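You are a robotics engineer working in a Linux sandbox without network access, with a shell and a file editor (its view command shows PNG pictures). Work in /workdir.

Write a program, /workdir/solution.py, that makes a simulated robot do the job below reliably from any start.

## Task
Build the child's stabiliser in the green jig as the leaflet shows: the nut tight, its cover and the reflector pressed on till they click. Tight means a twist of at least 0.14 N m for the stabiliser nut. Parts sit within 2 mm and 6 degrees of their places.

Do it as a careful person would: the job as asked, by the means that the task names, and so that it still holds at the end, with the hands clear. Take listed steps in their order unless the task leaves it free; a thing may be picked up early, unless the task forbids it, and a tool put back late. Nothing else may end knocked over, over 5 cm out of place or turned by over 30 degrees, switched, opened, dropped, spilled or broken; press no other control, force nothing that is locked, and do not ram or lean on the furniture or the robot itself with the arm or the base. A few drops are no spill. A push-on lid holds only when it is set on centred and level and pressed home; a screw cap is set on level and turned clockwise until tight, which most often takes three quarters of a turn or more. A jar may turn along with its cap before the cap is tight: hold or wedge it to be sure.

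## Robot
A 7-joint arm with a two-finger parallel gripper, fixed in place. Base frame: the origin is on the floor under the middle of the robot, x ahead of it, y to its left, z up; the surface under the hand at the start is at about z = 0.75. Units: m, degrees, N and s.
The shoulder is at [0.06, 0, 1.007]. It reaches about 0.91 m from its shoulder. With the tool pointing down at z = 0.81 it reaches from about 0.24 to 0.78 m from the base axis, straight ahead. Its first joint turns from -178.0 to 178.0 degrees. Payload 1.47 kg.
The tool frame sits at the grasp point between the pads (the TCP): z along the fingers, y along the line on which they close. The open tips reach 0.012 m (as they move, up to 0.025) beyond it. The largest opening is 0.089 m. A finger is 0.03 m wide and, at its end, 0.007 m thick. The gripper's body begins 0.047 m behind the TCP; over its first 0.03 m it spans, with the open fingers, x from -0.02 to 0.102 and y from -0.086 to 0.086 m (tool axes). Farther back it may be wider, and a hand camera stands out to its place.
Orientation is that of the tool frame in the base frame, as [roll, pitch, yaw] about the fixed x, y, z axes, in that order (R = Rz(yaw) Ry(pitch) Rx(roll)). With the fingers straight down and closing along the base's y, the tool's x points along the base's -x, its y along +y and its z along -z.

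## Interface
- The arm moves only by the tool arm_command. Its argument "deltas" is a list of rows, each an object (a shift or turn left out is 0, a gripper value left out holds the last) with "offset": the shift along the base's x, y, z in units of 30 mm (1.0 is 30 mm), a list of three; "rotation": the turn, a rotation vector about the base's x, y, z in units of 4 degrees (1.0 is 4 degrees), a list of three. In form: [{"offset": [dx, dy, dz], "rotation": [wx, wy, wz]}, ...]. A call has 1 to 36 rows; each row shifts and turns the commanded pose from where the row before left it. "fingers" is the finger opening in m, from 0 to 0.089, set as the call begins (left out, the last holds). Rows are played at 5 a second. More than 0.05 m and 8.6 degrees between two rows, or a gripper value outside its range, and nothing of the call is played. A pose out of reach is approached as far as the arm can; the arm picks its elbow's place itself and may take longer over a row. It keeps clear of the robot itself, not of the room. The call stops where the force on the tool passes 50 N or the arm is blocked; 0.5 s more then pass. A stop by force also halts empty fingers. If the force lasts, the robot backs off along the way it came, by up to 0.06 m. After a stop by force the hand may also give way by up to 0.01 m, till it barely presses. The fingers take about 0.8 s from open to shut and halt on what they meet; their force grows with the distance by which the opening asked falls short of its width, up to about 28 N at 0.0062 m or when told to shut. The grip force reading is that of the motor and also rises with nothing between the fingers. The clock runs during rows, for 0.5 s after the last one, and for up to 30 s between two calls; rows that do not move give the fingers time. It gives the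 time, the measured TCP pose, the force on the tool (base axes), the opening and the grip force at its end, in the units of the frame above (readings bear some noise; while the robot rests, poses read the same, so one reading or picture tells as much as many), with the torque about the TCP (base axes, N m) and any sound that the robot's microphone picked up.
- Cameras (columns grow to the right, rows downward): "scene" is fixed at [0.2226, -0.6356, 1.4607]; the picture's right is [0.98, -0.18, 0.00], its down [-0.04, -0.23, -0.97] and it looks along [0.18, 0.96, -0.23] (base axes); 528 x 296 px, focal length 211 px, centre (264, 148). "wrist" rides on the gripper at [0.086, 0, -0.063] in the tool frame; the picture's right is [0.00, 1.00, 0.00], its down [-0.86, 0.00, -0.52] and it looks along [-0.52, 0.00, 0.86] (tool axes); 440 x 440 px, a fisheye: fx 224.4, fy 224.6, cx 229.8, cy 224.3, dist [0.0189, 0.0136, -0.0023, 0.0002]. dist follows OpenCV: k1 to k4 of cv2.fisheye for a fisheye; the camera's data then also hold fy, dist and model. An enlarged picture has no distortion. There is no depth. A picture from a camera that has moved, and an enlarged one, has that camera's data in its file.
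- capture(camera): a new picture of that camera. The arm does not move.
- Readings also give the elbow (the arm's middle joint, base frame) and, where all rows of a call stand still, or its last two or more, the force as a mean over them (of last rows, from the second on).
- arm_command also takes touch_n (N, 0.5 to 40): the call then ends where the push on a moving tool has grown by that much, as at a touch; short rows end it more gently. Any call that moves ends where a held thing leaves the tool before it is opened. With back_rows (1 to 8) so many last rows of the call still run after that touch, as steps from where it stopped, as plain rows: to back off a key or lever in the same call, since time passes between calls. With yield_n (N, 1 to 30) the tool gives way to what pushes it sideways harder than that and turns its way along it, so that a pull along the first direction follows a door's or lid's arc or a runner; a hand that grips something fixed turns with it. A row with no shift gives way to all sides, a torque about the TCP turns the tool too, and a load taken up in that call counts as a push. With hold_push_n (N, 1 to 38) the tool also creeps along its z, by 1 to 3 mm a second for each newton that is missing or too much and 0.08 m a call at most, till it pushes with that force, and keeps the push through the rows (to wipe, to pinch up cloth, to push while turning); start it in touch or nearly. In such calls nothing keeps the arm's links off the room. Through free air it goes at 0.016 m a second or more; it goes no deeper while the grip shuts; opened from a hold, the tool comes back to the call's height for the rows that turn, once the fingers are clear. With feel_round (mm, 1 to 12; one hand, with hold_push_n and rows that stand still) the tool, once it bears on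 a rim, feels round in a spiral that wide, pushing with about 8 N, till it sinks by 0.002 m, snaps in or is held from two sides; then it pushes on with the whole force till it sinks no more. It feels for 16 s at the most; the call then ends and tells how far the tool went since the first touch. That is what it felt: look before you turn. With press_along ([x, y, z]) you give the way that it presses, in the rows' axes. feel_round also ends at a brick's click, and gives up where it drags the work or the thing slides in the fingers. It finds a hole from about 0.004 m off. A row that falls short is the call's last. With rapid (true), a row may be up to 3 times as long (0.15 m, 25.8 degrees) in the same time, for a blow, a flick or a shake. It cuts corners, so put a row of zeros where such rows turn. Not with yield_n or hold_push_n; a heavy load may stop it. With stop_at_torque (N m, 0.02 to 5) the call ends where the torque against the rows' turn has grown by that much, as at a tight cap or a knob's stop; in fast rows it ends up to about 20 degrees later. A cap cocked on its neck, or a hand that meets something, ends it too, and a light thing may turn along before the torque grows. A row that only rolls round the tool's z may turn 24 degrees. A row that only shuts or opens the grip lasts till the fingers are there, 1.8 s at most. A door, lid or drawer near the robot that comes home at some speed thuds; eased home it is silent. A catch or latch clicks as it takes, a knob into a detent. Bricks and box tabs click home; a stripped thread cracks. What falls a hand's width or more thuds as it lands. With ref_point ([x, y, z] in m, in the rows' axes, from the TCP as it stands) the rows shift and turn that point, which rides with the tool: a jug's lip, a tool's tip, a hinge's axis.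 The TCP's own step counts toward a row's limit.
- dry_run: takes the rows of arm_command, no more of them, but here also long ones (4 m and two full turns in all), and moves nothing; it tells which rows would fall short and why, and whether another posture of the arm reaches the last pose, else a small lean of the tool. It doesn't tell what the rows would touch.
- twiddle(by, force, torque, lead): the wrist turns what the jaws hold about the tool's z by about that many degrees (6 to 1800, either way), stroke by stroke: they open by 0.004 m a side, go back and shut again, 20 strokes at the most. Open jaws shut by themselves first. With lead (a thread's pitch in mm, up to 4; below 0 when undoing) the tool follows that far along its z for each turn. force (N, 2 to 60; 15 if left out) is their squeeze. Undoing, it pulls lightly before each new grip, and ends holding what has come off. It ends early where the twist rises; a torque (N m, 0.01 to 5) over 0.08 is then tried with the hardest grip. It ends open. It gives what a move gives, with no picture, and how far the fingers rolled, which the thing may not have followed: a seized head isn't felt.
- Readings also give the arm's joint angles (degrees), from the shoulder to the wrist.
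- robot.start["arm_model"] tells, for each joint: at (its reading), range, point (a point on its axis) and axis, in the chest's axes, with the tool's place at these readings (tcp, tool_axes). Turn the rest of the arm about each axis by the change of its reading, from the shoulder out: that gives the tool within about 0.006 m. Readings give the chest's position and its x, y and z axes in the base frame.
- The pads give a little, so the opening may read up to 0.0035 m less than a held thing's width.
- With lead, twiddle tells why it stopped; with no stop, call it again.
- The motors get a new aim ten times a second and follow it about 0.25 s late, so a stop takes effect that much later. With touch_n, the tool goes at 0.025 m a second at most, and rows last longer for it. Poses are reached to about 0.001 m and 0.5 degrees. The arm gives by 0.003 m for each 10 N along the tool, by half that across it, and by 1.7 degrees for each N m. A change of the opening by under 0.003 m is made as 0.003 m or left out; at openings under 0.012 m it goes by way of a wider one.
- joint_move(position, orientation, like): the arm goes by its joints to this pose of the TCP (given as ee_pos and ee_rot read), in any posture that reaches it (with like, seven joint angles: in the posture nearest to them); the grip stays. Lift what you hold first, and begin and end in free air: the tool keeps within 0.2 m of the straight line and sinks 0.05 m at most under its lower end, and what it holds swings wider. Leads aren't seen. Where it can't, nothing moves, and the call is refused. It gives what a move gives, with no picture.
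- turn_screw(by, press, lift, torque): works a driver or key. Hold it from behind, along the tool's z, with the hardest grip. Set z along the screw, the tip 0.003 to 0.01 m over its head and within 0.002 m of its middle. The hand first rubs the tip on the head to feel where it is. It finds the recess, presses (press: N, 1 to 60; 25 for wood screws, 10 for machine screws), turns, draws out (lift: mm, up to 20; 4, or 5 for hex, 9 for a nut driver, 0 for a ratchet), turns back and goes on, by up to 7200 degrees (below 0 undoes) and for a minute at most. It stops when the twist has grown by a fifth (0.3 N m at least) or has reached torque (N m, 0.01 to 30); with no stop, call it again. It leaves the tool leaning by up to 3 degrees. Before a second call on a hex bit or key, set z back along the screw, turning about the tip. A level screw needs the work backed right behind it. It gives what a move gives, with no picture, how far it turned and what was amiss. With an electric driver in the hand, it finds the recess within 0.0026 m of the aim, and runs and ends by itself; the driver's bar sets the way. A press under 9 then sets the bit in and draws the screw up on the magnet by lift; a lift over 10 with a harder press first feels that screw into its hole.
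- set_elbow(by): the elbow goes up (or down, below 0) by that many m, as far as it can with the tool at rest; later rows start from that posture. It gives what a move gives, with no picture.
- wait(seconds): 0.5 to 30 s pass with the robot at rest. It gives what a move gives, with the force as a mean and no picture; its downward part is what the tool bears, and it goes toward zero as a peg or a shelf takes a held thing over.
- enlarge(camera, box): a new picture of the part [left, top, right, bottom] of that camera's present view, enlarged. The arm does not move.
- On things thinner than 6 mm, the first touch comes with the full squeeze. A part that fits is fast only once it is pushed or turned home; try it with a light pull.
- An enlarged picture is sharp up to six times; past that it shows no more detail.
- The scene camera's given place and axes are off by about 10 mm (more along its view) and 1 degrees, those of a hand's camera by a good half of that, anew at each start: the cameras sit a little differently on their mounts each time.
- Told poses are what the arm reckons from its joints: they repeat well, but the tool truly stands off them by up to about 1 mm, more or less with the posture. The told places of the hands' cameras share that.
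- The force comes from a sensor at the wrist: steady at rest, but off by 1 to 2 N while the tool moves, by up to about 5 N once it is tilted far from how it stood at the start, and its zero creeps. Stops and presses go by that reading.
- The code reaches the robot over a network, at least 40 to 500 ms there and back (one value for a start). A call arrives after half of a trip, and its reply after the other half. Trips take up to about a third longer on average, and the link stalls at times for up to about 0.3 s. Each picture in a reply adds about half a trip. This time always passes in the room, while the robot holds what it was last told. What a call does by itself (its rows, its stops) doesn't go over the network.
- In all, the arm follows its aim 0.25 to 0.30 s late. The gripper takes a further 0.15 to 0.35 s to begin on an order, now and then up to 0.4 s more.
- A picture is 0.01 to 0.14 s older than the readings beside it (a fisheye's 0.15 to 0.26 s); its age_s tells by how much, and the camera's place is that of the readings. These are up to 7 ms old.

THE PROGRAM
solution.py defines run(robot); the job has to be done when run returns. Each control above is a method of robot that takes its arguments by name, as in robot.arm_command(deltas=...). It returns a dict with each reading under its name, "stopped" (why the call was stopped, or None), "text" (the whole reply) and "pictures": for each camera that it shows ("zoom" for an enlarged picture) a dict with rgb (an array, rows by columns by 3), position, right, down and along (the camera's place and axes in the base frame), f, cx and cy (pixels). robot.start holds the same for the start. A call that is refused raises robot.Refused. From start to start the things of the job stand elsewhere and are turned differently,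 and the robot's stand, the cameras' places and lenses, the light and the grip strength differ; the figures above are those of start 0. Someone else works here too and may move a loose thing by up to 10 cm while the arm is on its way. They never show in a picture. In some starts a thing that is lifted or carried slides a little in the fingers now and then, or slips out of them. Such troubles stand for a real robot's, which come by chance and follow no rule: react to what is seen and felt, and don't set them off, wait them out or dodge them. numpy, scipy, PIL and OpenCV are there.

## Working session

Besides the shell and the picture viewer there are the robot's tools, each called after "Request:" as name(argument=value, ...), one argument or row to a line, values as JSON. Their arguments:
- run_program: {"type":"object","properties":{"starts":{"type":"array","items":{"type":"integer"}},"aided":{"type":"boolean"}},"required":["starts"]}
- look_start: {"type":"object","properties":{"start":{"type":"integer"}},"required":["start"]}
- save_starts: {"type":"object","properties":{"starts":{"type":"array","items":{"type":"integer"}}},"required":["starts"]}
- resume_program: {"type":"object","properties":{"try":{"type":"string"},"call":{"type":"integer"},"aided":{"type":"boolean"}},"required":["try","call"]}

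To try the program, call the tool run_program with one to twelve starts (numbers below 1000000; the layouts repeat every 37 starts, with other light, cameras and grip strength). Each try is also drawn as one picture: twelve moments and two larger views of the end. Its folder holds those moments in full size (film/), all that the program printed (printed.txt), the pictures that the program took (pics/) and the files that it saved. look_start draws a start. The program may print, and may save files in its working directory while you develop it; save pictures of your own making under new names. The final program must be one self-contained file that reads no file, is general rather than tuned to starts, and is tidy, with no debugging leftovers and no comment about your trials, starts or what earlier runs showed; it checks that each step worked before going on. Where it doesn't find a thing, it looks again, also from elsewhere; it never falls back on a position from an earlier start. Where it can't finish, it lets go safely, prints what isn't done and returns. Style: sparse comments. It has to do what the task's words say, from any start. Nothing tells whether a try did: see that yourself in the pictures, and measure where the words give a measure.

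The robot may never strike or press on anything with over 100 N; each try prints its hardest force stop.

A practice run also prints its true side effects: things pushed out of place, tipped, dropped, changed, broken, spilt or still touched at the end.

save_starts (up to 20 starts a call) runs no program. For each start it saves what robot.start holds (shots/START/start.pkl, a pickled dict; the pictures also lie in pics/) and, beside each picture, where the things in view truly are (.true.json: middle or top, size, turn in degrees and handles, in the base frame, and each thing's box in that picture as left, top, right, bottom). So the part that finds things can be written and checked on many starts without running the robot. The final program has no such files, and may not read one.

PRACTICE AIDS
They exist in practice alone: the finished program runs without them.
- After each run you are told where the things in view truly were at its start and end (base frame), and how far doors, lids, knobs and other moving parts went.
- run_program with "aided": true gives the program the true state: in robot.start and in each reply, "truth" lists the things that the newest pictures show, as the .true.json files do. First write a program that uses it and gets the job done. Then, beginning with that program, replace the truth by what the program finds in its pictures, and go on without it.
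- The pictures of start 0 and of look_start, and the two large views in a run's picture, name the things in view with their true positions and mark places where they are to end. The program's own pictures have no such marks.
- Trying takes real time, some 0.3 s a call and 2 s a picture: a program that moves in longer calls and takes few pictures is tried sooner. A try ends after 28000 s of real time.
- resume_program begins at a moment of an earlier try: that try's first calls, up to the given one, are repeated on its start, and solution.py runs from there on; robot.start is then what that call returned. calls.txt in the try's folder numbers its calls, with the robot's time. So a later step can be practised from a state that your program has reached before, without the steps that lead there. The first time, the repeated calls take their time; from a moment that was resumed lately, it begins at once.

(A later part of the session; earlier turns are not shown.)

```bash
cd /workdir && cat src/f_hand.py
```

```text
# ---------------------------------------------------------------- picking and placing

TILTS = (0, 10, -10, 20, -20, 30, 38, 45, 52, 60)
Plan = namedtuple("Plan", "tool gap room rough")


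def pad_depth(up, room, across):
    """How deep the fingertips may go past a point with that much room under it, in the tool's axes."""
    return (room - 15 * abs(up[0]) - across * up[0]) / -up[2]


def tilt_of(up):
    return np.degrees(np.arctan2(up[0], -up[2]))


class Hand(Finder):
    def __init__(self, robot):
        super().__init__(robot)
        self.held = self.grip = None
        self.best_support = 0.0
        self.failed_grips = []
        self.leaflet_shifted = False

    def grips(self, part, rough):
        """The tool frames from which the fingers can close on the part, with their merits.
        A rough grip is only good for moving the part to a better place."""
        kind, axis, point = part.kind, part.frame.R[:, 2], part.frame(part.kind.grip)
        height = max(2.5, point[2] - self.on_ground(point)[2])
        leans = 12 < part.frame.lean < 168
        if kind is LEG:
            best, period, offsets = part.frame.yaw + 180, 360, (0,)
        elif leans:
            best, period, offsets = bearing(axis), 180, [half + off for half in (0, 180) for off in (range(-24, 25, 6) if rough else (0,))]
        else:
            best, period, offsets = part.frame.yaw + 30, kind.period * (kind is NUT), range(0, 360, 5 if rough else 10)
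        for offset, tilt in product(offsets, TILTS + (56, 64) * rough):
            R = tool_frame(point, best + offset, tilt).R
            own_tilt, roll = tilt_of(axis @ R), self.arm.wrist_roll(Frame(point, R))
            merit = -abs(own_tilt) / 2 - abs(tilt) / 10 - abs(roll + 60) / 50 - max(0, abs(roll) - 150) / 4
            merit -= abs(wrap(offset, period)) / 2 if period else 0
            merit -= 12 * sum(norm(turn_of(R @ tool.R.T)) < 18 and norm(tool.p - point) < 60 for tool in self.failed_grips)
            for across in (0, 5, -5, 9, -9, 12, -12):
                depth = min(14, pad_depth(R[2], height - min(1.5, height / 5), across))
                if abs(own_tilt) < 66:
                    depth = min(depth, pad_depth(axis @ R, kind.grip[2] - kind.low, across))
                if depth > 1.8:
                    tool = Frame(point - R @ vec(across, 0, tip_depth(kind.width) - depth), R)
                    yield merit + 3 * min(depth, 15 - abs(across), 6) + depth / 4 - abs(across) / 4, tool

    def plan_pick(self, part, more=np.zeros((0, 3)), rough=False):
        """The best way to take the part. Where it is hemmed in, the hand stands aside and one closing
        finger sweeps it to the middle."""
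        arm, width, slack = self.arm, part.kind.width, 13 * rough
        points, own = np.vstack([self.obstacles([part]), more]), part.points()
        points, clutter = (p[norm(p - part.middle) < 420] for p in (points, self.clutter))
        sides = (0,) if self.on_stand(part) or part.frame.lean > 12 and not rough else (0, 9, -9, 18, -18, 27, -27)
        options = [(merit + spare / 2 - abs(side) / 2 - 8 * (side != 0), tool, side, width + spare + 2 * abs(side))
                   for merit, tool in self.grips(part, rough) if arm.stretch(tool) < 655 for side in sides for spare in (14, 7)[rough:]]
        best, plan = -np.inf, None
        for merit, tool, side, gap in sorted(options, key=lambda option: -option[0]):
            if merit + 34 <= best:
                break
            tool, need, room = tool.moved(tool.R[:, 1] * side), max(1.2, (best - merit - 10) / 3), 8
            if gap > OPEN or self.clearance(tool, gap, points[::11]) <= need or not arm.reaches(tool, slack):
                continue
            for up, opening in [(0, gap), (0, width), (0, (gap + width) / 2)] + list(product((8, 18, 35, 60, 90), (gap, width))):
                room = min(room, self.clearance(arm.pulled_in(tool.moved(UP * up)), opening, points))
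                if room <= need:
                    break
            else:
                merit += 3 * room + 2 * min(self.clearance(tool, gap, clutter), 5)
                if merit > best and arm.reaches(tool.moved(UP * 40), slack) and self.clearance(tool.moved(UP * 4), gap, own) > 1:
                    best, plan = merit, Plan(tool, gap, room, rough)
        return plan

    def lower(self, goal, touch=4):
        """Goes gently to the goal; tells whether it got there untouched."""
        near = goal.moved(UP * 4)
        if self.arm.tool.p[2] > near.p[2] + 2 and not self.arm.move(near, step=4.0, touch_n=touch):
            return False
        return self.arm.move(goal, step=1.5, touch_n=touch)

    def pick(self, part):
        """Takes the part up; tells whether the grip is good enough to mount it with."""
        kind, arm = part.kind, self.arm
        above = self.measure(part)
        plan = self.plan_pick(part)
        if plan is None or plan.room < 3:
            plan = max(plan, self.plan_pick(part, rough=True), key=lambda plan: plan.room - plan.rough if plan else -1)
        beside = self.leaflet.local(part.middle)[0]
        if plan is None and 190 < abs(beside) < 290 and not self.leaflet_shifted:
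            self.shift_leaflet(np.sign(beside))
            return self.pick(part)
        if plan is None:
            self.forget(part)
            raise Trouble(f"the hand cannot get at the {kind.name}")
        self.failed_grips.append(plan.tool)
        arm.fingers(plan.gap)
        self.go(plan.tool.moved(UP * (part.points()[:, 2].max() - part.frame(kind.grip)[2] + 28)))
        self.forget(part)
        seen = self.pinpoint(part, above)
        tool = upright(seen(kind.grip), wrap(seen.yaw - part.frame.yaw) * bool(kind.period)) * plan.tool.moved(-part.frame(kind.grip))
        part.frame = seen
        thin = seen(kind.grip)[2] - self.on_ground(seen(kind.grip))[2] < 4
        if not self.lower(tool.moved(-UP * 3 * thin), 5):
            if arm.tool.p[2] > tool.p[2] + 2.5:
                raise Trouble(f"the fingers met something beside the {kind.name}")
            arm.shift(UP * (0.2 if thin else 1.0))
        grip = arm.tool.inverse() * part.frame
        arm.fingers(0)
        self.held, self.grip, self.best_support = part, grip.moved(-grip(kind.grip) * (0, 1, 0)), 0.0
        self.check_grip()
        if part.frame.lean < 45:
            self.regauge(5.0 if part.fallen and part.frame.lean > 1 else 0.3)
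        on_bolt = self.built and norm((part.frame.p - self.jig.p)[:2]) < 12
        arm.shift(UP * max(20, self.level + 90 - part.frame.p[2] if on_bolt else 0), step=5)
        self.check_grip()
        self.failed_grips.pop()
        return not plan.rough and part.frame.lean < 45

    def shift_leaflet(self, side):
        """Slides the leaflet some 25 mm away from a part beside it, by its front corner."""
        arm, points, way = self.arm, self.obstacles(), -side * 38 * self.leaflet.R[:, 0]
        self.leaflet_shifted = True
        tools = [tool_frame(self.leaflet(side * 228, 8, 14), yaw, tilt) * Frame((0, 0, -tip_depth(0)))
                 for yaw, tilt in product(range(0, 360, 15), TILTS)]
        tools = [tool for tool in tools if arm.reaches(tool) and arm.reaches(tool.moved(way))
                 and all(self.clearance(arm.pulled_in(tool.moved(UP * up)), 0, points) > 5 for up in (0, 15, 30))]
        if tools:
            tool = min(tools, key=lambda tool: abs(tool_angles(tool)[1]) + abs(arm.wrist_roll(tool)) / 10)
            arm.fingers(0)
            self.go(tool.moved(UP * 30))
            if self.lower(tool):
                arm.shift(way, step=3, touch_n=6)
                arm.shift(-way)
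            arm.fingers(OPEN)
            self.go(self.viewpoint(self.jig(30, -30, 0), 330))
            self.find_leaflet(self.camera.wide())

    def pinpoint(self, part, above):
        """The part's frame from the earlier picture and one taken just before the grip."""
        kind, view, screens = part.kind, self.look_at(part, 14), self.screens()
        slack = vec(2, 2, 0.7, 0, 0, 3 * bool(kind.period or part.frame.lean > 12)) + vec(0, 0, 0.5, 1, 1, 0) * (kind is LEG)
        frame, _ = fit([above, view], kind.shape, part.frame, slack, boxes=screens)
        if fit([view], kind.shape, frame, slack / 10, (0.4,), screens)[1] > (0.3 if part.frame.lean > 45 else 0.55):
            return frame
        ray = (part.middle - above.eye.p) / norm(part.middle - above.eye.p)
        frame = search(view, kind.shape, [part.frame], np.arange(-16, 12, 0.3)[:, None] * ray, screens)
        frame, _ = fit([above, view], kind.shape, frame, slack + (0, 0, 3, 4, 4, 0), (1.5, 1.0, 0.5, 0.3), screens)
        if fit([view], kind.shape, frame, slack / 10, (0.4,), screens)[1] < (0.3 if part.fallen else 0.45):
            raise Trouble(f"the {kind.name} is no longer where it was")
        return frame

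    def holds(self):
        return abs(self.arm.gap - self.held.kind.width) < 4

    def check_grip(self):
        if not self.holds():
            raise Trouble(f"the {self.held.kind.name} is not in the fingers")

    def regauge(self, tilt_slack=0.3):
        """Finds how the part now sits in the fingers."""
        self.check_grip()
        part, kind = self.held, self.held.kind
        part.frame = self.arm.tool * self.grip
        view = self.camera.close(part.frame(25, 0, 4), 46) if kind is LEG else self.look_at(part)
        was, y = view.tool * self.grip, view.tool.R[:, 1]
        axis = np.cross(np.cross(y, was.R[:, 2]), y)
        was = spins(was, (np.degrees(np.arcsin(was.R[:, 2] @ y)),), was(kind.grip), np.cross(y, axis) / norm(axis))[0]
        axis = was.R[:, 2]
        axes, spin = np.c_[np.cross(y, axis), y, axis], 3 * (kind in (BOLT, NUT, LEG))
        starts = spins(was, range(0, 60, 4) if kind.period == 60 else (0,), axis=axis)
        frame = search(view, kind.shape, starts, grid_of(1.5, 0.3, *axes.T[:2]))
        frame, support = fit([view], kind.shape, frame, (1.5, 0.5, 0.15, 0, tilt_slack, spin * (kind is not LEG)), axes=axes)
        if support < max(0.62, 0.8 * self.best_support):
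            ray = (was(kind.grip) - view.eye.p) / norm(was(kind.grip) - view.eye.p)
            shifts = np.array([ray * a + np.cross(y, ray) * b for a in range(-12, 19, 2) for b in np.arange(-16, 16, 0.3)])
            slid = search(view, kind.shape, spins(was, range(-40, 41, 4), was(kind.grip), y), shifts)
            slid, slid_support = fit([view], kind.shape, slid, (3, 0.5, 3, 0, 4, spin), axes=axes)
            if slid_support > support + 0.12:
                frame, support = slid, slid_support
        self.best_support = max(self.best_support, support)
        x, y, z = view.tool.local(frame(kind.body)).T
        pinched = (np.abs(x) < 17) & (np.abs(y) > kind.width / 2 - 1.5) & (z < tip_depth(kind.width) + 1)
        if support < max(0.35, 0.68 * self.best_support) or not pinched.any():
            raise Trouble(f"the {kind.name} sits badly in the fingers")
        part.frame, self.grip = frame, view.tool.inverse() * frame

    def tool_for(self, frame):
        return frame * self.grip.inverse()

    def best_of(self, frames, lifts):
        """Of these places for the held part, the one that suits the hand best, or None."""
        arm, points, options = self.arm, self.obstacles(), []
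        for frame in frames:
            tools = [self.tool_for(frame.moved(UP * up)) for up in lifts]
            if all(arm.reaches(tool) for tool in tools):
                room = [self.clearance(tool, arm.gap + 9, points) for tool in tools]
                if min(room) > -0.5:
                    side = abs(wrap(tool_angles(tools[0])[0] - self.jig.yaw - 180))
                    options.append((np.minimum(room, 12).sum() - side / 40, len(options), frame))
        return max(options)[2] if options else None

    def load(self):
        return [box.at(self.grip) for box in self.held.kind.boxes]

    def carry(self, frame):
        self.go(self.tool_for(frame), self.load())

    def release(self):
        """Opens the fingers and gives the part that they held."""
        part, self.held = self.held, None
        part.frame, part.fallen = self.arm.tool * self.grip, False
        self.last_seen[part.kind] = part.middle
        self.arm.fingers(max(self.arm.gap, part.kind.width) + 9)
        return part

    def plan_rest(self):
        """A free place for the held part, as upright as the hand allows, or else lying so that it is easily stood up."""
        kind, points = self.held.kind, np.vstack([self.obstacles(), self.clutter])
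        spots, axis = self.free_spots(kind), -self.grip.R[1] * np.sign(tilt_of(self.grip.R[:, 2]))
        leans = [0, 5, 10, 15] + [25, 35] * int(kind.size < kind.width) + list(range(90, 181, 10))

        def handy(frame):
            tool = tool_frame(frame(kind.grip) + UP * 20, bearing(frame.R[:, 2]) + 180, 55)
            return self.arm.reaches(tool, -5) and self.clearance(tool.moved(UP * 10), OPEN / 2, points) > 8

        for lean, spot in product(leans, spots):
            R = turn(*axis * lean)
            frame = Frame(spot - R @ kind.middle * (1, 1, 0) - UP * (kind.body @ R[2]).min(), R)
            frames = [frame for frame in spins(frame, range(0, 360, 15), spot)
                      if (lean != 90 or handy(frame))
                      and self.jig.local(frame(kind.body))[:, 1].min() > BENCH_FRONT + 15
                      and min(box.at(frame).distance(points).min() for box in kind.boxes) > 4]
            frame = self.best_of(frames, (0, 30))
            if frame:
                return frame
        raise Lost(f"the {kind.name} cannot be put down")

    def put_down(self):
        frame = self.plan_rest()
        self.carry(frame.moved(UP * 18))
        self.lower(self.tool_for(frame.moved(-UP * 15)), 3)
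        part = self.release()
        self.arm.rest()
        self.arm.shift(UP * 45, step=10)
        if frame.lean < 12:
            self.note(Part(part.kind, upright(frame.p, frame.yaw)))
```

```bash
cd /workdir && cat src/g_job.py
```

```text
# ---------------------------------------------------------------- the job

# Each part's foot is lowered from the entry, where it meets the assembly, to where it stops; it ends at its seat.
Step = namedtuple("Step", "name kind x entry stop seat")
STEPS = [Step("bolt", BOLT, 0, 18, 12.5, 12.5),
         Step("first washer", WASHER, 0, 77, 21, 18.4),
         Step("bush", BUSH, 0, 77, 21.5, 21.5),
         Step("wheel", WHEEL, 0, 77, 20.9, 20.9),
         Step("second washer", WASHER, 0, 77, 57, 55),
         Step("leg", LEG, 0, 77, 58.5, 58.5),
         Step("third washer", WASHER, 0, 77, 64, 61.5),
         Step("nut", NUT, 0, 77, 73.5, 64.3),
         Step("cover", COVER, 0, 77, 66.5, 64.5),
         Step("reflector", REFLECTOR, REFLECTOR_HOLE, 61.5, 58.5, 56.5)]
TIGHT = 0.2
ATTEMPTS = 14


class Job(Hand):
    def __init__(self, robot):
        super().__init__(robot)
        self.todo = list(STEPS)
        self.placed = None
        self.clicks = 0

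    def build(self):
        self.persist(self.find_way_about, "finding the jig and the parts", 3)
        while self.todo:
            self.placed, self.clicks = None, self.arm.clicks
            self.persist(self.mount, self.todo[0].name, ATTEMPTS)
            self.todo.pop(0)

    def persist(self, action, name, attempts):
        for _ in range(attempts):
            try:
                return action()
            except Trouble as trouble:
                print(f"{name}: {trouble}")
                self.arm.rest()
        raise Lost(f"{name}: too many attempts")

    def wanted(self):
        return [step.kind for step in self.todo]

    def find_way_about(self):
        self.find_jig()
        self.calibrate()
        self.survey(self.wanted())

    def mount(self):
        step = self.todo[0]
        self.free_hand()
        if not self.placed:
            self.check_assembly(step)
        if not self.placed:
            self.find_missing()
            self.clear_way()
            self.fetch(step.kind)
            self.insert(step)
        if step.kind is NUT:
            self.tighten(step)
        if step.kind in (COVER, REFLECTOR):
            self.press_home(step)

    def free_hand(self):
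        """Brings the hand up and empty, whatever went wrong before."""
        if self.held and not self.holds():
            self.release()
        if self.clearance(self.arm.tool, self.arm.gap, self.obstacles(), self.load() if self.held else ()) < 10:
            on_axis = norm((self.arm.tool.p - self.jig.p)[:2]) < 70
            self.arm.shift(UP * max(20, self.level + (135 if on_axis else 80) - self.arm.tool.p[2]), step=8)
        if self.held:
            self.put_down()

    def find_missing(self):
        for kind in self.wanted():
            if sum(part.kind is kind for part in self.loose) < self.wanted().count(kind):
                expected = self.last_seen.get(kind)
                part = self.seek(kind)
                if self.on_stand(part) and expected is not None and norm(part.middle - expected) > 15:
                    self.survey(self.wanted())

    def seat(self, step, height):
        return self.jig * Frame((step.x, 0, height))

    def clear_way(self):
        """Moves aside the parts that the wheel and the leg would cover or hem in."""
        coming = [Part(step.kind, self.seat(step, step.seat)) for step in self.todo if step.kind in (WHEEL, LEG)]
        if len(coming) < 2:
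            return
        points = np.vstack([part.points() for part in coming])
        for part in [part for part in self.loose if part.kind not in (BOLT, BUSH, WHEEL, LEG, self.todo[0].kind)]:
            away = norm((part.middle - self.jig.p)[:2])
            if away < 130 and not self.on_stand(part):
                plan = self.plan_pick(part, points) if away > 62 + part.kind.size else None
                if plan is None or plan.room < 3:
                    self.pick(part)
                    self.put_down()
        self.find_missing()

    def fetch(self, kind):
        """Takes up a part of this kind; one that lies or is hard to get at is first stood up in the open."""
        for _ in range(4):
            parts = [part for part in self.loose if part.kind is kind]
            if self.pick(min(parts, key=lambda part: (self.on_stand(part), norm(part.middle - self.arm.shoulder)))):
                return
            self.put_down()
            self.find_missing()
        raise Trouble(f"the {kind.name} does not stay upright")

    def height(self):
        return (self.arm.tool * self.grip).p[2] - self.level

    def plan_seat(self, step):
        frames = spins(self.seat(step, step.stop), range(0, 360, step.kind.period or 10))
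        seat = self.best_of(frames, (2, step.entry - step.stop + 2, step.entry - step.stop + 20))
        if seat is None:
            raise Trouble(f"the {step.kind.name} needs another grip")
        return seat

    def insert(self, step):
        kind, arm, rise = step.kind, self.arm, step.entry - step.stop
        self.carry(self.plan_seat(step).moved(UP * (rise + 15)))
        self.regauge()
        seat = self.plan_seat(step)
        self.carry(seat.moved(UP * (rise + 15)))
        self.lower(self.tool_for(seat.moved(UP * (rise + 2.5))))
        self.regauge()
        arm.move(self.tool_for(seat.moved(UP * (rise + 2))), step=1.5, touch_n=4)
        deepest = step.stop if kind is WASHER else step.stop - 4
        for feel in (3, 0):
            self.check_grip()
            arm.shift(UP * (deepest - self.height()), step=1.5, touch_n=4)
            self.check_grip()
            if self.height() < step.stop + min(4, 0.6 * rise):
                break
            if not feel:
                raise Trouble(f"the {kind.name} does not go on")
            arm.play(still(8), hold_push_n=8, feel_round=feel, press_along=[0, 0, -1])
        if kind in (COVER, REFLECTOR) and arm.clicks == self.clicks:
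            if self.height() < deepest + 0.7:
                raise Trouble(f"the {kind.name} does not meet its seat")
            arm.shift(-UP * 14, step=1.0, touch_n=30)
        self.release()
        arm.shift(UP * (rise + 30))
        self.confirm(step, [self.camera.close(seat(kind.middle), kind.size * 1.1 + 12)])
        if not self.placed:
            raise Trouble(f"the {kind.name} is not seen on its seat")

    def find_on_axis(self, step, views, top):
        """The part's frame where it sits on its axis, from its seat up to the top height, and the share of it found."""
        kind, post = step.kind, [POST.at(self.jig)]
        frames = spins(self.seat(step, step.seat), range(0, 60, 4) if kind.period == 60 else range(-3, 4) if kind is LEG else (0,))
        shifts = np.array([shift + UP * z for z in np.arange(-2, top - step.seat, 0.3) for shift in grid_of(0.5, 0.5)])
        frame = rank(views, kind.shape, frames, shifts, post)[0]
        return fit(views, kind.shape, frame, (0.5, 0.5, 1, 0.5, 0.5, 1.0 * bool(kind.period)), boxes=post)

    def confirm(self, step, views):
        """Counts the part as placed if the views show it on its seat."""
        frame, support = self.find_on_axis(step, views, step.stop + 3)
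        if support > step.kind.bar and step.seat - 2.5 < frame.p[2] - self.level < step.stop + (4.5 if len(views) == 1 else 3):
            self.placed = Part(step.kind, frame)
            self.built.append(self.placed)

    def check_assembly(self, step):
        """A part that left the fingers over its seat may have fallen into place, or hang on the bolt."""
        kind, seat = step.kind, Part(step.kind, self.seat(step, step.seat))
        missing = sum(part.kind is kind for part in self.loose) < self.wanted().count(kind)
        if not missing or kind not in self.last_seen or norm((self.last_seen[kind] - seat.middle)[:2]) > 30:
            return
        self.arm.fingers(OPEN)
        views = self.look_round(seat.middle + UP * (step.entry - step.seat) / 2, kind.size * 1.1 + 40)
        if len(views) < 2:
            raise Trouble("the assembly cannot be looked at")
        self.confirm(step, views)
        if not self.placed:
            leaning = [spun for lean in (0, 6, 12, 20, 30) for spun in spins(seat.frame * Frame((0, 0, 0), turn(0, lean, 0)), range(0, 360, 360 // (lean // 2 + 1)))]
            shifts = np.array([shift + UP * z for z in np.arange(step.stop - step.seat + 2, step.entry - step.seat + 3, 1.0) for shift in grid_of(3, 1)])
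            frame = rank(views, kind.shape, leaning, shifts, blur=0.6)[0]
            frame, support = fit(views, kind.shape, frame, (2, 2, 2, 5, 5, 20 * bool(kind.period)), (1.5, 1.0, 0.5, 0.3))
            if support > kind.bar and frame.p[2] - self.level > step.stop + 1.5:
                self.note(Part(kind, frame, fallen=True))

    def tool_over(self, point, gap, yaws):
        """An upright tool with its fingertips at the point, turned the way that leaves it most room."""
        points = self.obstacles([self.placed])
        tools = [tool_frame(point + UP * tip_depth(gap), yaw) for yaw in yaws]
        tools = [tool for tool in tools if self.arm.reaches(tool) and abs(self.arm.wrist_roll(tool)) < 120]
        if not tools:
            raise Trouble("the hand cannot reach over the assembly")
        return max(tools, key=lambda tool: min(self.clearance(tool.moved(UP * 10), gap + 9, points), 12)
                   - abs(wrap(tool_angles(tool)[0] - self.jig.yaw - 180)) / 40)

    def look_again(self, step):
        """Measures the placed part anew, from where the hand is or else from all round."""
        part = self.placed
        frame, support = self.find_on_axis(step, [self.look_at(part, 14)], step.stop + 4)
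        if support < part.kind.bar:
            frame, support = self.find_on_axis(step, self.look_round(part.middle, part.kind.size + 30) or [self.look_at(part)], step.stop + 4)
        if support < part.kind.bar - 0.1:
            self.unseat()
        part.frame = frame
        return frame.p[2] - self.level

    def unseat(self):
        part, self.placed = self.placed, None
        self.built.remove(part)
        self.last_seen[part.kind] = part.middle
        raise Trouble(f"the {part.kind.name} is not on its seat")

    def tighten(self, step):
        arm, nut = self.arm, self.placed
        for _ in range(6):
            tool = self.tool_over(nut.frame(0, 0, NUT.low), NUT.width, nut.frame.yaw + np.arange(30, 360, 60))
            arm.fingers(NUT.width + 9)
            self.go(tool.moved(UP * 25))
            self.lower(tool)
            stopped = arm.twiddle(by=1800, force=15, torque=TIGHT, lead=1.5)["stopped"] or ""
            height = self.look_again(step)
            if "torque asked" in stopped:
                if height < step.seat + 3.5:
                    return
                self.lower(self.tool_over(nut.frame(0, 0, NUT.low), NUT.width, [tool_angles(arm.tool)[0]]))
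                arm.twiddle(by=-180, force=30, lead=-1.5)
                self.look_again(step)
        raise Trouble("the nut is not tight")

    def press_home(self, step):
        """Presses the part from above with the shut fingers, unless it has clicked and sits home."""
        arm, part = self.arm, self.placed
        if arm.clicks > self.clicks and part.frame.p[2] - self.level < step.seat + 1.5:
            return
        tool = self.tool_over(part.frame(0, 0, part.kind.body[:, 2].max()), 0, self.jig.yaw + np.arange(0, 360, 30))
        self.go(tool.moved(UP * 25))
        arm.fingers(0)
        self.lower(tool.moved(-UP * 5))
        if arm.tool.p[2] > tool.p[2] + 4:
            self.unseat()
        arm.shift(-UP * 18, step=1.0, touch_n=34)
        arm.shift(UP * 35)
        arm.fingers(part.kind.width + 9)
        if self.look_again(step) > step.seat + (2 if arm.clicks > self.clicks else 0.8):
            raise Trouble(f"the {part.kind.name} did not click home")

    def stand_clear(self):
        """Lets go of anything still held, on whatever is under it, and lifts the hand away."""
        arm = self.arm
        arm.rest()
        if self.held:
            arm.shift(UP * min(-1, self.level + 20 - arm.tool.p[2]), step=4, touch_n=3)
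            self.release()
        arm.move(arm.pulled_in(arm.tool.moved(UP * max(20, self.level + 220 - arm.tool.p[2]))), step=15)


def run(robot):
    job = Job(robot)
    try:
        job.build()
        print("The stabiliser is built.")
    except (Lost, robot.Refused) as reason:
        print(f"Not done: {', '.join(step.name for step in job.todo)} ({reason})")
    job.stand_clear()
```

```bash
cd /workdir && sed -n 35,209p src/b_view.py; cat src/c_things.py; cat lg.sh
```

```text
        for box in finger_boxes(round(self.gap))[:3] + finger_boxes(round(self.gap), -1)[:3] + HAND_BODY[:1]:
            seen &= ~box.at(self.tool).hides(self.eye.p, points, margin)
        for box in boxes:
            seen &= ~box.hides(self.eye.p, points)
        return seen

    def scale(self, point):
        """Pixels to the millimetre at this point."""
        return self.focal[0] / (norm(point - self.eye.p) if self.dist is not None else self.eye.local(point)[2])

    def slopes(self, blur):
        brightness = self.smooth.mean(2, keepdims=True) + 60
        dx, dy = (cv2.Sobel(self.smooth, cv2.CV_32F, *order) / 8 * 150 / brightness for order in ((1, 0), (0, 1)))
        return cv2.GaussianBlur(np.dstack([(dx * dx).sum(2), (dx * dy).sum(2), (dy * dy).sum(2)]), (0, 0), blur)

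    def ray(self, pixels):
        """The directions of an enlarged picture's pixels."""
        flat = (pixels - self.centre) / self.focal
        return np.concatenate([flat, np.ones_like(flat[..., :1])], -1) @ self.eye.R.T

    def steps_across(self, points, tangents, reach):
        """The picture's colour steps along the outline's normals, out to reach pixels."""
        pixels = self.project(points)
        along = self.project(points + 0.1 * tangents) - pixels
        along /= norm(along)[:, None] + 1e-9
        across = along[:, ::-1] * (1, -1)
        offsets = np.arange(-np.ceil(reach) - 1.5, np.ceil(reach) + 2, 0.5)
        lines = pixels[:, None] + offsets[:, None] * across[:, None]
        colour = sum(self.sample(self.smooth, lines + k * along[:, None]) for k in (-1.5, 0, 1.5)) / 3
        steps = norm(colour[:, 2:] - colour[:, :-2]) * 150 / (colour[:, 1:-1].mean(2) + 60)
        return pixels, across, offsets[1:-1], steps

    def edges(self, points, tangents, reach):
        """The nearest strong edge across each point: its pixel, normal and weight."""
        reach = max(2.0, reach * self.scale(points.mean(0)))
        pixels, across, offsets, steps = self.steps_across(points, tangents, reach)
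        mid = steps[:, 1:-1]
        peak = (mid >= steps[:, 2:]) & (mid >= steps[:, :-2])
        k = np.argmax(peak * np.sqrt(mid) * np.exp(-0.5 * (offsets[1:-1] / reach) ** 2), 1)
        row = np.arange(len(k))
        a, b, c = steps[row, k], steps[row, k + 1], steps[row, k + 2]
        offset = offsets[k + 1] + 0.25 * (a - c) / np.minimum(a - 2 * b + c, -1e-6)
        return pixels + offset[:, None] * across, across, peak[row, k] * np.clip((b - 2) / 6, 0, 1)

    def outline(self, shape, frame, boxes=()):
        edges = shape(frame.local(self.eye.p))
        return edges[self.shows(frame(edges[:, :3]), boxes)]


def rank(views, shape, frames, shifts, boxes=(), blur=0.0, bar=None):
    """Scores the frames, each with the shift that lays the shape on the most edges. With a bar, each
    point of the outline adds what it scores over that, so that a fuller outline counts for more."""
    scores = np.zeros((len(frames), len(shifts)))
    for view in views:
        tensor = view.slopes(max(1.0, blur * view.scale(frames[0].p)))
        for score, frame in zip(scores, frames):
            edges = view.outline(shape, frame, boxes)
            if len(edges) < 12:
                continue
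            points = frame(edges[:, :3])
            along = view.project(points + 0.1 * edges[:, 3:] @ frame.R.T) - view.project(points)
            u, v = (along / (norm(along)[:, None] + 1e-9)).T
            t = view.sample(tensor, view.project(points + shifts[:, None]))
            across = np.sqrt(np.maximum(t[..., 0] * v * v - 2 * t[..., 1] * u * v + t[..., 2] * u * u, 0))
            lengthwise = np.sqrt(np.maximum(t[..., 0] + t[..., 2] - across ** 2, 0))
            hits = np.tanh(np.maximum(across - 1.5 * lengthwise, 0) / (3 if blur else 6))
            score += hits.mean(1) if bar is None else (hits - bar).sum(1)
    return [frames[k].moved(shifts[scores[k].argmax()]) for k in np.argsort(-scores.max(1), kind="stable")]


def search(view, shape, frames, shifts, boxes=()):
    return rank([view], shape, frames, shifts, boxes)[0]


def spins(frame, angles, pivot=None, axis=UP):
    """The frame turned by each of the angles about an axis through the pivot."""
    pivot = frame.p if pivot is None else pivot
    return [Frame(pivot, turn(*axis * angle)) * frame.moved(-pivot) for angle in angles]


def grid_of(reach, step, a=(1, 0, 0), b=(0, 1, 0)):
    line_ = np.arange(-int(reach / step), int(reach / step) + 1) * step
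    return np.array([i * vec(*a) + j * vec(*b) for i in line_ for j in line_])


def cube_of(reach, step):
    return np.array(list(product(np.arange(-int(reach / step), int(reach / step) + 1) * step, repeat=3)))


def attitudes(count, rolls):
    """Turns that point an axis evenly all ways, each with these rolls about that axis."""
    leans = np.degrees(np.arccos(np.linspace(1, -1, count)))
    return np.array([turn(0, 0, 137.5 * k) @ turn(0, lean, 0) @ turn(0, 0, roll) for k, lean in enumerate(leans) for roll in rolls])


def softened(misses, width):
    return np.sign(misses) * width * np.sqrt(np.log1p((misses / width) ** 2))


def match(view, shape, frame, reach, boxes=()):
    """Pairs the outline with edges; gives a function for their distance in mm, and their weights."""
    edges = view.outline(shape, frame, boxes)
    if len(edges) < 8:
        return (lambda frame, eye=None: np.zeros(0)), np.zeros(0)
    pixels, across, weight = view.edges(frame(edges[:, :3]), edges[:, 3:] @ frame.R.T, reach)
    scale = view.scale(frame(edges[:, :3].mean(0)))
    return (lambda frame, eye=None: ((view.project(frame(edges[:, :3]), eye) - pixels) * across).sum(1) / scale), weight


def fit(views, shape, frame, slack, reaches=(1.0, 0.5, 0.3), boxes=(), axes=np.eye(3), prior=None):
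    """Lays the shape on the pictures' edges. The slack is the doubt in each shift and turn along the
    axes. Gives the frame and the share of the outline that was found."""
    slack, prior = vec(*slack), prior or frame

    def posed(x):
        return Frame(prior.p + axes @ (x[:3] * slack[:3]), turn(*axes @ (x[3:] * slack[3:])) @ prior.R)

    x = np.r_[(frame.p - prior.p) @ axes, turn_of(frame.R @ prior.R.T) @ axes] / np.maximum(slack, 1e-9) * (slack > 0)
    for reach in reaches:
        pairs = [match(view, shape, posed(x), reach, boxes) for view in views]
        x = least_squares(lambda x: np.concatenate(
            [softened(miss(posed(x)), reach / 2) * weight / 0.25 for miss, weight in pairs] + [x]), x, method="lm").x
    hits = np.concatenate([(np.abs(miss(posed(x))) < max(0.3, 0.8 / view.scale(frame.p))) * weight
                           for view, (miss, weight) in zip(views, pairs)])
    return posed(x), hits.mean() if len(hits) else 0.0


def ramp(x, low, high):
    return np.clip((x - low) / (high - low), 0, 1)


def tints(rgb):
    """Redness, yellowness and brightness on a log scale."""
    r, g, b = np.moveaxis(np.log(rgb.astype(np.float32) + 10), -1, 0)
    return r - g, g - b, (r + g + b) / 3


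def ground(centre, yaw, half_x, half_y, step):
    """A level grid of points."""
    x, y = np.meshgrid(np.arange(-half_x, half_x + step / 2, step), np.arange(-half_y, half_y + step / 2, step))
    return upright(centre, yaw)(np.dstack([x, y, 0 * x]))


class Camera:
    def __init__(self, arm):
        self.arm = arm
        self.error = Frame((0, 0, 0))
        self.mounts = []
        self.lens = self.view(arm.robot.start["pictures"]["wrist"])

    def view(self, picture):
        view = View(picture, self.arm.tool, self.arm.gap, self.error)
        if len(self.mounts) < 40:
            self.mounts.append(self.arm.tool.inverse() * view.told)
            R = Rotation.from_matrix([m.R for m in self.mounts]).mean().as_matrix()
            self.told_mount = Frame(np.mean([m.p for m in self.mounts], 0), R)
        view.tool = view.told * self.told_mount.inverse()
        return view

    @property
    def mount(self):
        return self.told_mount * self.error

    def wide(self):
        return self.view(self.arm.robot.capture(camera="wrist")["pictures"]["wrist"])

    def close(self, point, radius):
        """An enlarged picture of the ball of this radius round the point."""
        eye = self.arm.tool * self.mount
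        half = np.clip(self.lens.focal[0] * np.arctan(radius / norm(point - eye.p)), 32, 130)
        x, y = np.clip(self.lens.project(point, eye), half, vec(*self.lens.rgb.shape[1::-1]) - half)
        box = [float(c) for c in (x - half, y - half, x + half, y + half)]
        return self.view(self.arm.robot.enlarge(camera="wrist", box=box)["pictures"]["zoom"])


# ---------------------------------------------------------------- the things

# The jig's frame lies on the bench under the socket, with x towards the post.
PLATE = Box((-42, 168), (-30, 30), (0, 8))
POST = Box((127, 143), (-19, 19), (8, 102))
BOSS_TOP = 18.0
JIG_POINTS = np.vstack([Box((-42, 168), (-30, 30), (8, 8)).skin(5), POST.skin(5), drum(20, 8, 13), drum(17, 13, BOSS_TOP)])


def socket_shape(eye):
    return np.vstack([ring(16.9, BOSS_TOP), hexagon(17.6, BOSS_TOP)])


def jig_shape(eye):
    corners = [(-41.7, -29.8, 7.8), (167.6, -29.8, 7.8), (167.6, 29.8, 7.8), (-41.7, 29.8, 7.8)]
    rim = np.vstack([line(corners[k - 1], corners[k], (14, 44)[k % 2]) for k in range(4)])
    foot = near_side(rim, eye) * (1, 1, 0, 1, 1, 1)
    edges = np.vstack([socket_shape(eye), far_side(rim, eye), foot])
    return edges[~POST.hides(eye, edges[:, :3], 1.0)]


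# The leaflet's frame lies in its sheet, at the middle of the lower edge, with y up the page.
SHEET = Box((-210, 210), (0, 306), (-2, 0))
SHEET_SLOPE = Frame((0, 0, 0), turn(60, 0, 0))
LEAFLET_FOOT = Box((-210, 210), (0, 196), (0, 2))
LEAFLET_POINTS = np.vstack([SHEET_SLOPE(Box((-210, 210), (0, 306), (1, 1)).skin(8)), Box((-210, 210), (160, 196), (2, 2)).skin(10)])


def sheet_shape(eye):
    corners = [(-210, 220, 0), (-210, 0, 0), (210, 0, 0), (210, 220, 0)]
    edges = np.vstack([line(a, b, 40) for a, b in zip(corners, corners[1:])])
    return np.c_[SHEET_SLOPE(edges[:, :3]), edges[:, 3:] @ SHEET_SLOPE.R.T]


def greenness(view):
    red, yellow, _ = tints(view.smooth)
    return ramp(-red, 0.08, 0.2) * ramp(yellow, 0.0, 0.1)


def spot_jig(view, level):
    """The place of a green plate of the jig's size in a wide picture, which way round unknown."""
    points = ground((*view.eye.p[:2], level + 6), 0, 520, 520, 4.0)
    seen = view.shows(points)
    green = view.sample(greenness(view), view.project(points)) * seen
    bare = view.sample(ramp(tints(view.smooth)[0], 0.03, 0.09), view.project(points)) * seen
    best = (0.0, None)
    for yaw in range(0, 180, 4):
        x, y = np.abs(np.moveaxis(ground((0, 0, 0), -yaw, 132, 132, 4.0)[..., :2], -1, 0))
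        inside, around = (x < 100) & (y < 27), (x < 122) & (y < 49) & ((x > 108) | (y > 35))
        score = cv2.filter2D(green, -1, inside / inside.sum()) * cv2.filter2D(bare, -1, around / around.sum())
        if score.max() > best[0]:
            middle = points.reshape(-1, 3)[score.argmax()]
            best = (score.max(), upright((*middle[:2], level), yaw))
    return best[1] if best[0] > 0.45 else None


def spot_leaflet(view, near, bench_tint, reach, swing):
    """The leaflet's place, searched for round the frame given, or None."""
    red, yellow, light = tints(view.smooth)
    paper = ramp(red + yellow - sum(bench_tint[:2]), -0.12, -0.24) * ramp(red, -0.15, -0.08) * ramp(light - bench_tint[2], -0.5, -0.2)
    edges = sheet_shape(None)
    outward = np.cross(edges[:, 3:], SHEET_SLOPE.R[:, 2])
    scores, frames = [], [near]
    for step, turn_step in ((10, 3.0), (3, 1.0)):
        best, shifts = (0.0, frames[-1]), grid_of(reach, step)
        for angle in np.arange(-swing, swing + 0.1, turn_step):
            frame = frames[-1] * upright((0, 0, 0), angle)
            inner, outer = (view.sample(paper, view.project(frame(edges[::2, :3] + side * outward[::2]) + shifts[:, None]))
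                            for side in (-step - 3, step + 3))
            score = (inner * (1 - outer)).mean(1)
            if score.max() > best[0]:
                best = (score.max(), frame.moved(shifts[score.argmax()]))
        scores.append(best[0])
        frames.append(best[1])
        reach, swing = 12, 3
    return fit([view], sheet_shape, frames[-1], (4, 4, 0, 0, 0, 1.5), (4, 2))[0] if max(scores) > 0.4 else None
#!/bin/bash
grep -vE "^     o[0-9]+ (pinpoint|measure|regauge) .* (0\.[6-9][0-9]|1\.00) |regauge cpu|measure cpu|pick (bolt|washer|bush|wheel|leg|nut|cover|refl)" runs/$1/log.txt | sed 's/  */ /g; s/\[ /[/g; s/ \]/]/g' | cut -c1-${2:-130}
```

Request:
run_program(
  starts=[0,7,9,11,12,14],
  aided=true,
)

```text
start 0: the program ran to its end; ended at 979 s after 385 calls; force stops 0; side effects: none; picture: runs/032_start0/film.png
truly, at the start (base frame, m): stabiliser axle bolt middle [0.354, 0.504, 0.782], turned -68.0 degrees; brass wheel bush middle [0.424, 0.278, 0.767], turned -174.0 degrees; pink stabiliser wheel middle [0.371, 0.655, 0.766], turned -114.0 degrees; white stabiliser leg middle [0.699, 0.15, 0.79], turned -46.0 degrees; stabiliser nut middle [0.267, 0.482, 0.754], turned 152.0 degrees; black nut cover middle [0.393, 0.458, 0.759], turned -144.0 degrees; round orange reflector middle [0.473, 0.3, 0.765], turned 63.0 degrees; stabiliser leaflet middle [0.625, 0.425, 0.883], turned -44.0 degrees
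truly, at the end (base frame, m): stabiliser axle bolt middle [0.459, 0.346, 0.795], turned 74.0 degrees; stabiliser washer middle [0.522, 0.262, 0.759], turned -138.0 degrees; brass wheel bush middle [0.425, 0.279, 0.767], turned 180.0 degrees; pink stabiliser wheel middle [0.371, 0.655, 0.766], turned -114.0 degrees; stabiliser washer middle [0.608, 0.104, 0.771], turned -44.0 degrees; white stabiliser leg middle [0.699, 0.15, 0.79], turned -46.0 degrees; stabiliser nut middle [0.267, 0.482, 0.754], turned 152.0 degrees; black nut cover middle [0.393, 0.458, 0.759], turned -144.0 degrees; round orange reflector middle [0.357, 0.399, 0.757], turned 93.0 degrees; stabiliser leaflet middle [0.625, 0.425, 0.883], turned -44.0 degrees; washer peg board middle [0.608, 0.104, 0.762], turned -44.0 degrees; leg rest middle [0.695, 0.154, 0.778], turned -46.0 degrees; reflector rest middle [0.778, 0.184, 0.756], turned -45.0 degrees
bolt: chaos
bolt: the bolt is no longer where it was
bolt: the move ended early
bolt: the move ended early
bolt: the move ended early
bolt: the bolt is not where it seemed to be
first washer: chaos
first washer: the hand cannot get at the washer
first washer: the hand cannot get at the washer
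first washer: the hand cannot get at the washer
first washer: the hand cannot get at the washer
first washer: the hand cannot get at the washer
first washer: the hand cannot get at the washer
first washer: the hand cannot get at the washer
first washer: the hand cannot get at the washer
first washer: the hand cannot get at the washer
first washer: the hand cannot get at the washer
first washer: the hand cannot get at the washer
first washer: the hand cannot get at the washer
first washer: the hand cannot get at the washer
Not done: first washer, bush, wheel, second washer, leg, third washer, nut, cover, reflector (first washer: too many attempts)

start 7: the program ran to its end; ended at 794 s after 278 calls; force stops 0; side effects: none; picture: runs/032_start7/film.png
truly, at the start (base frame, m): stabiliser axle bolt middle [0.473, 0.285, 0.782], turned -65.0 degrees; stabiliser washer middle [0.576, 0.21, 0.771], turned -37.0 degrees; brass wheel bush middle [0.431, 0.325, 0.767], turned -60.0 degrees; pink stabiliser wheel middle [0.225, 0.644, 0.766], turned -155.0 degrees; stabiliser washer middle [0.612, 0.183, 0.771], turned -37.0 degrees; white stabiliser leg middle [0.707, 0.205, 0.79], turned -49.0 degrees; stabiliser washer middle [0.648, 0.156, 0.771], turned -37.0 degrees; stabiliser nut middle [0.343, 0.517, 0.754], turned 164.0 degrees; black nut cover middle [0.395, 0.533, 0.759], turned 15.0 degrees; round orange reflector middle [0.52, 0.342, 0.765], turned 111.0 degrees; washer peg board middle [0.612, 0.183, 0.762], turned -37.0 degrees
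truly, at the end (base frame, m): stabiliser axle bolt middle [0.474, 0.311, 0.782], turned -41.0 degrees; stabiliser washer middle [0.576, 0.21, 0.771], turned -37.0 degrees; brass wheel bush middle [0.431, 0.325, 0.767], turned -60.0 degrees; pink stabiliser wheel middle [0.225, 0.644, 0.766], turned -155.0 degrees; stabiliser washer middle [0.612, 0.183, 0.771], turned -37.0 degrees; white stabiliser leg middle [0.707, 0.205, 0.79], turned -49.0 degrees; stabiliser nut middle [0.343, 0.517, 0.754], turned 164.0 degrees; black nut cover middle [0.395, 0.533, 0.759], turned 15.0 degrees; round orange reflector middle [0.352, 0.449, 0.757], turned 113.0 degrees; stabiliser leaflet middle [0.634, 0.486, 0.883], turned -44.0 degrees; washer peg board middle [0.612, 0.183, 0.762], turned -37.0 degrees; leg rest middle [0.703, 0.209, 0.778], turned -49.0 degrees
bolt: chaos
bolt: chaos
bolt: the fingers met something beside the bolt
bolt: the fingers met something beside the bolt
bolt: the bolt is no longer where it was
bolt: the bolt is no longer where it was
bolt: the bolt is no longer where it was
bolt: the fingers met something beside the bolt
bolt: the bolt is no longer where it was
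bolt: the bolt is no longer where it was
bolt: the bolt is no longer where it was
bolt: the bolt is no longer where it was
bolt: the bolt is no longer where it was
bolt: the fingers met something beside the bolt
Not done: bolt, first washer, bush, wheel, second washer, leg, third washer, nut, cover, reflector (bolt: too many attempts)

start 9: the program ran to its end; ended at 1831 s after 595 calls; force stops 0; side effects: none; picture: runs/032_start9/film.png
truly, at the start (base frame, m): stabiliser axle bolt middle [0.291, 0.756, 0.782], turned 48.0 degrees; stabiliser washer middle [0.376, 0.258, 0.771], turned -37.0 degrees; brass wheel bush middle [0.205, 0.535, 0.767], turned 127.0 degrees; pink stabiliser wheel middle [0.09, 0.636, 0.766], turned -61.0 degrees; stabiliser washer middle [0.412, 0.231, 0.771], turned -37.0 degrees; white stabiliser leg middle [0.499, 0.267, 0.79], turned -45.0 degrees; stabiliser washer middle [0.448, 0.204, 0.771], turned -37.0 degrees; stabiliser nut middle [0.244, 0.723, 0.754], turned 144.0 degrees; black nut cover middle [0.132, 0.49, 0.759], turned 134.0 degrees; round orange reflector middle [0.613, 0.207, 0.757], turned -177.0 degrees
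truly, at the end (base frame, m): stabiliser axle bolt middle [0.277, 0.46, 0.795], turned 16.0 degrees; pink stabiliser wheel middle [0.278, 0.459, 0.789], turned -83.0 degrees; stabiliser washer middle [0.274, 0.464, 0.807], turned 94.0 degrees; white stabiliser leg middle [0.176, 0.617, 0.763], turned 29.0 degrees; stabiliser washer middle [0.448, 0.204, 0.771], turned -37.0 degrees; stabiliser nut middle [0.244, 0.723, 0.754], turned 144.0 degrees; black nut cover middle [0.132, 0.49, 0.759], turned 134.0 degrees; round orange reflector middle [0.613, 0.207, 0.757], turned -177.0 degrees; washer peg board middle [0.412, 0.231, 0.762], turned -37.0 degrees; stabiliser leaflet middle [0.467, 0.529, 0.883], turned -52.0 degrees; leg rest middle [0.495, 0.271, 0.778], turned -45.0 degrees; reflector rest middle [0.601, 0.29, 0.756], turned -45.0 degrees
bolt: chaos
second washer: chaos
leg: chaos
leg: the hand cannot get at the leg
leg: the leg is not in the fingers
leg: the leg is not in the fingers
leg: the leg is not in the fingers
leg: the leg is not in the fingers
leg: the fingers met something beside the leg
leg: the leg is not in the fingers
leg: the leg is not in the fingers
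leg: the leg is not in the fingers
leg: the hand cannot get at the leg
leg: there is no place to look from
leg: there is no place to look from
leg: there is no place to look from
Not done: leg, third washer, nut, cover, reflector (leg: too many attempts)

start 11: the program ran to its end; ended at 1599 s after 618 calls; force stops 1, the hardest at 50 N; side effects: none; picture: runs/032_start11/film.png
truly, at the start (base frame, m): stabiliser axle bolt middle [0.339, 0.402, 0.782], turned 161.0 degrees; stabiliser washer middle [0.562, 0.169, 0.771], turned -42.0 degrees; brass wheel bush middle [0.284, 0.628, 0.767], turned -109.0 degrees; pink stabiliser wheel middle [0.223, 0.74, 0.766], turned 98.0 degrees; stabiliser washer middle [0.595, 0.138, 0.771], turned -42.0 degrees; white stabiliser leg middle [0.638, 0.207, 0.79], turned -47.0 degrees; stabiliser washer middle [0.628, 0.108, 0.771], turned -42.0 degrees; stabiliser nut middle [0.223, 0.455, 0.754], turned -178.0 degrees; black nut cover middle [0.378, 0.343, 0.759], turned -98.0 degrees; washer peg board middle [0.595, 0.138, 0.762], turned -42.0 degrees; leg rest middle [0.634, 0.212, 0.778], turned -47.0 degrees
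truly, at the end (base frame, m): pink stabiliser wheel middle [0.389, 0.417, 0.788], turned 140.0 degrees; stabiliser washer middle [0.389, 0.417, 0.807], turned -17.0 degrees; white stabiliser leg middle [0.443, 0.363, 0.828], turned -45.0 degrees; stabiliser washer middle [0.389, 0.417, 0.813], turned 23.0 degrees; black nut cover middle [0.389, 0.417, 0.824], turned 149.0 degrees; round orange reflector middle [0.797, 0.156, 0.762], turned -132.0 degrees; stabiliser leaflet middle [0.539, 0.505, 0.883], turned -45.0 degrees; washer peg board middle [0.595, 0.138, 0.762], turned -42.0 degrees; leg rest middle [0.634, 0.212, 0.778], turned -47.0 degrees; reflector rest middle [0.707, 0.254, 0.756], turned -45.0 degrees
bolt: chaos
bolt: the bolt sits badly in the fingers
bolt: the bolt is not where it seemed to be
first washer: chaos
first washer: the washer is not in the fingers
first washer: the washer is no longer where it was
bush: chaos
leg: chaos
reflector: chaos
Not done: reflector (the reflector is nowhere to be seen)

start 12: the program ran to its end; ended at 880 s after 349 calls; force stops 0; side effects: none; picture: runs/032_start12/film.png
truly, at the start (base frame, m): stabiliser axle bolt middle [0.548, 0.178, 0.782], turned 15.0 degrees; stabiliser washer middle [0.579, 0.13, 0.771], turned -38.0 degrees; brass wheel bush middle [0.41, 0.304, 0.767], turned -177.0 degrees; pink stabiliser wheel middle [0.248, 0.608, 0.766], turned 42.0 degrees; stabiliser washer middle [0.614, 0.102, 0.771], turned -38.0 degrees; white stabiliser leg middle [0.637, 0.197, 0.79], turned -43.0 degrees; stabiliser washer middle [0.649, 0.074, 0.771], turned -38.0 degrees; stabiliser nut middle [0.432, 0.273, 0.754], turned -103.0 degrees; black nut cover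 middle [0.309, 0.528, 0.759], turned 79.0 degrees; round orange reflector middle [0.466, 0.316, 0.765], turned -93.0 degrees; washer peg board middle [0.614, 0.102, 0.762], turned -38.0 degrees; leg rest middle [0.633, 0.201, 0.778], turned -43.0 degrees
truly, at the end (base frame, m): stabiliser axle bolt middle [0.424, 0.382, 0.795], turned 74.0 degrees; stabiliser washer middle [0.425, 0.382, 0.77], turned -9.0 degrees; brass wheel bush middle [0.394, 0.322, 0.757], turned -118.0 degrees; pink stabiliser wheel middle [0.248, 0.608, 0.766], turned 42.0 degrees; white stabiliser leg middle [0.637, 0.197, 0.79], turned -43.0 degrees; stabiliser nut middle [0.432, 0.273, 0.754], turned -103.0 degrees; black nut cover middle [0.309, 0.528, 0.759], turned 79.0 degrees; round orange reflector middle [0.324, 0.434, 0.757], turned -63.0 degrees; stabiliser leaflet middle [0.592, 0.464, 0.883], turned -45.0 degrees; leg rest middle [0.633, 0.201, 0.778], turned -43.0 degrees; washer peg board middle [0.614, 0.102, 0.762], turned -38.0 degrees; reflector rest middle [0.743, 0.219, 0.756], turned -45.0 degrees; hand brush middle [0.849, 0.141, 0.789], turned 50.0 degrees
bolt: the move ended early
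bolt: the fingers met something beside the bolt
bolt: the bolt is no longer where it was
bolt: the bolt is no longer where it was
bolt: the bolt is no longer where it was
bolt: the bolt is no longer where it was
bolt: the bolt is no longer where it was
bolt: the bolt is no longer where it was
bolt: the fingers met something beside the bolt
bolt: the bolt is no longer where it was
bolt: the bolt is no longer where it was
bolt: chaos
bush: chaos
Not done: bush, wheel, second washer, leg, third washer, nut, cover, reflector (row 30 steps farther than a row can; nothing moved)

start 14: the program ran to its end; ended at 591 s after 239 calls; force stops 0; side effects: none; picture: runs/032_start14/film.png
truly, at the start (base frame, m): stabiliser axle bolt middle [0.269, 0.616, 0.782], turned 112.0 degrees; stabiliser washer middle [0.535, 0.277, 0.771], turned -56.0 degrees; brass wheel bush middle [0.316, 0.518, 0.767], turned -143.0 degrees; pink stabiliser wheel middle [0.252, 0.788, 0.766], turned -37.0 degrees; stabiliser washer middle [0.56, 0.24, 0.771], turned -56.0 degrees; white stabiliser leg middle [0.6, 0.302, 0.79], turned -46.0 degrees; stabiliser washer middle [0.585, 0.202, 0.771], turned -56.0 degrees; stabiliser nut middle [0.348, 0.432, 0.754], turned 13.0 degrees; black nut cover middle [0.318, 0.706, 0.759], turned 66.0 degrees; round orange reflector middle [0.441, 0.446, 0.765], turned -63.0 degrees; washer peg board middle [0.56, 0.24, 0.762], turned -56.0 degrees; leg rest middle [0.596, 0.307, 0.778], turned -46.0 degrees; reflector rest middle [0.707, 0.325, 0.756], turned -45.0 degrees; stabiliser leaflet middle [0.549, 0.559, 0.883], turned -44.0 degrees
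truly, at the end (base frame, m): stabiliser axle bolt middle [0.269, 0.616, 0.782], turned 112.0 degrees; stabiliser washer middle [0.535, 0.277, 0.771], turned -56.0 degrees; brass wheel bush middle [0.316, 0.518, 0.767], turned -143.0 degrees; pink stabiliser wheel middle [0.252, 0.788, 0.766], turned -37.0 degrees; stabiliser washer middle [0.56, 0.24, 0.771], turned -56.0 degrees; white stabiliser leg middle [0.6, 0.302, 0.79], turned -46.0 degrees; stabiliser washer middle [0.585, 0.202, 0.771], turned -56.0 degrees; stabiliser nut middle [0.339, 0.418, 0.754], turned 26.0 degrees; black nut cover middle [0.318, 0.706, 0.759], turned 66.0 degrees; round orange reflector middle [0.313, 0.578, 0.757], turned -33.0 degrees; stabiliser leaflet middle [0.549, 0.559, 0.883], turned -44.0 degrees; washer peg board middle [0.56, 0.24, 0.762], turned -56.0 degrees; leg rest middle [0.596, 0.307, 0.778], turned -46.0 degrees; reflector rest middle [0.707, 0.325, 0.756], turned -45.0 degrees
bolt: chaos
bolt: the nut is no longer where it was
bolt: the hand cannot get at the nut
bolt: the hand cannot get at the nut
bolt: the hand cannot get at the nut
bolt: the hand cannot get at the nut
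bolt: the hand cannot get at the nut
bolt: the hand cannot get at the nut
bolt: the hand cannot get at the nut
bolt: the hand cannot get at the nut
bolt: the hand cannot get at the nut
bolt: the nut is no longer where it was
bolt: the hand cannot get at the nut
bolt: the hand cannot get at the nut
Not done: bolt, first washer, bush, wheel, second washer, leg, third washer, nut, cover, reflector (bolt: too many attempts)
```

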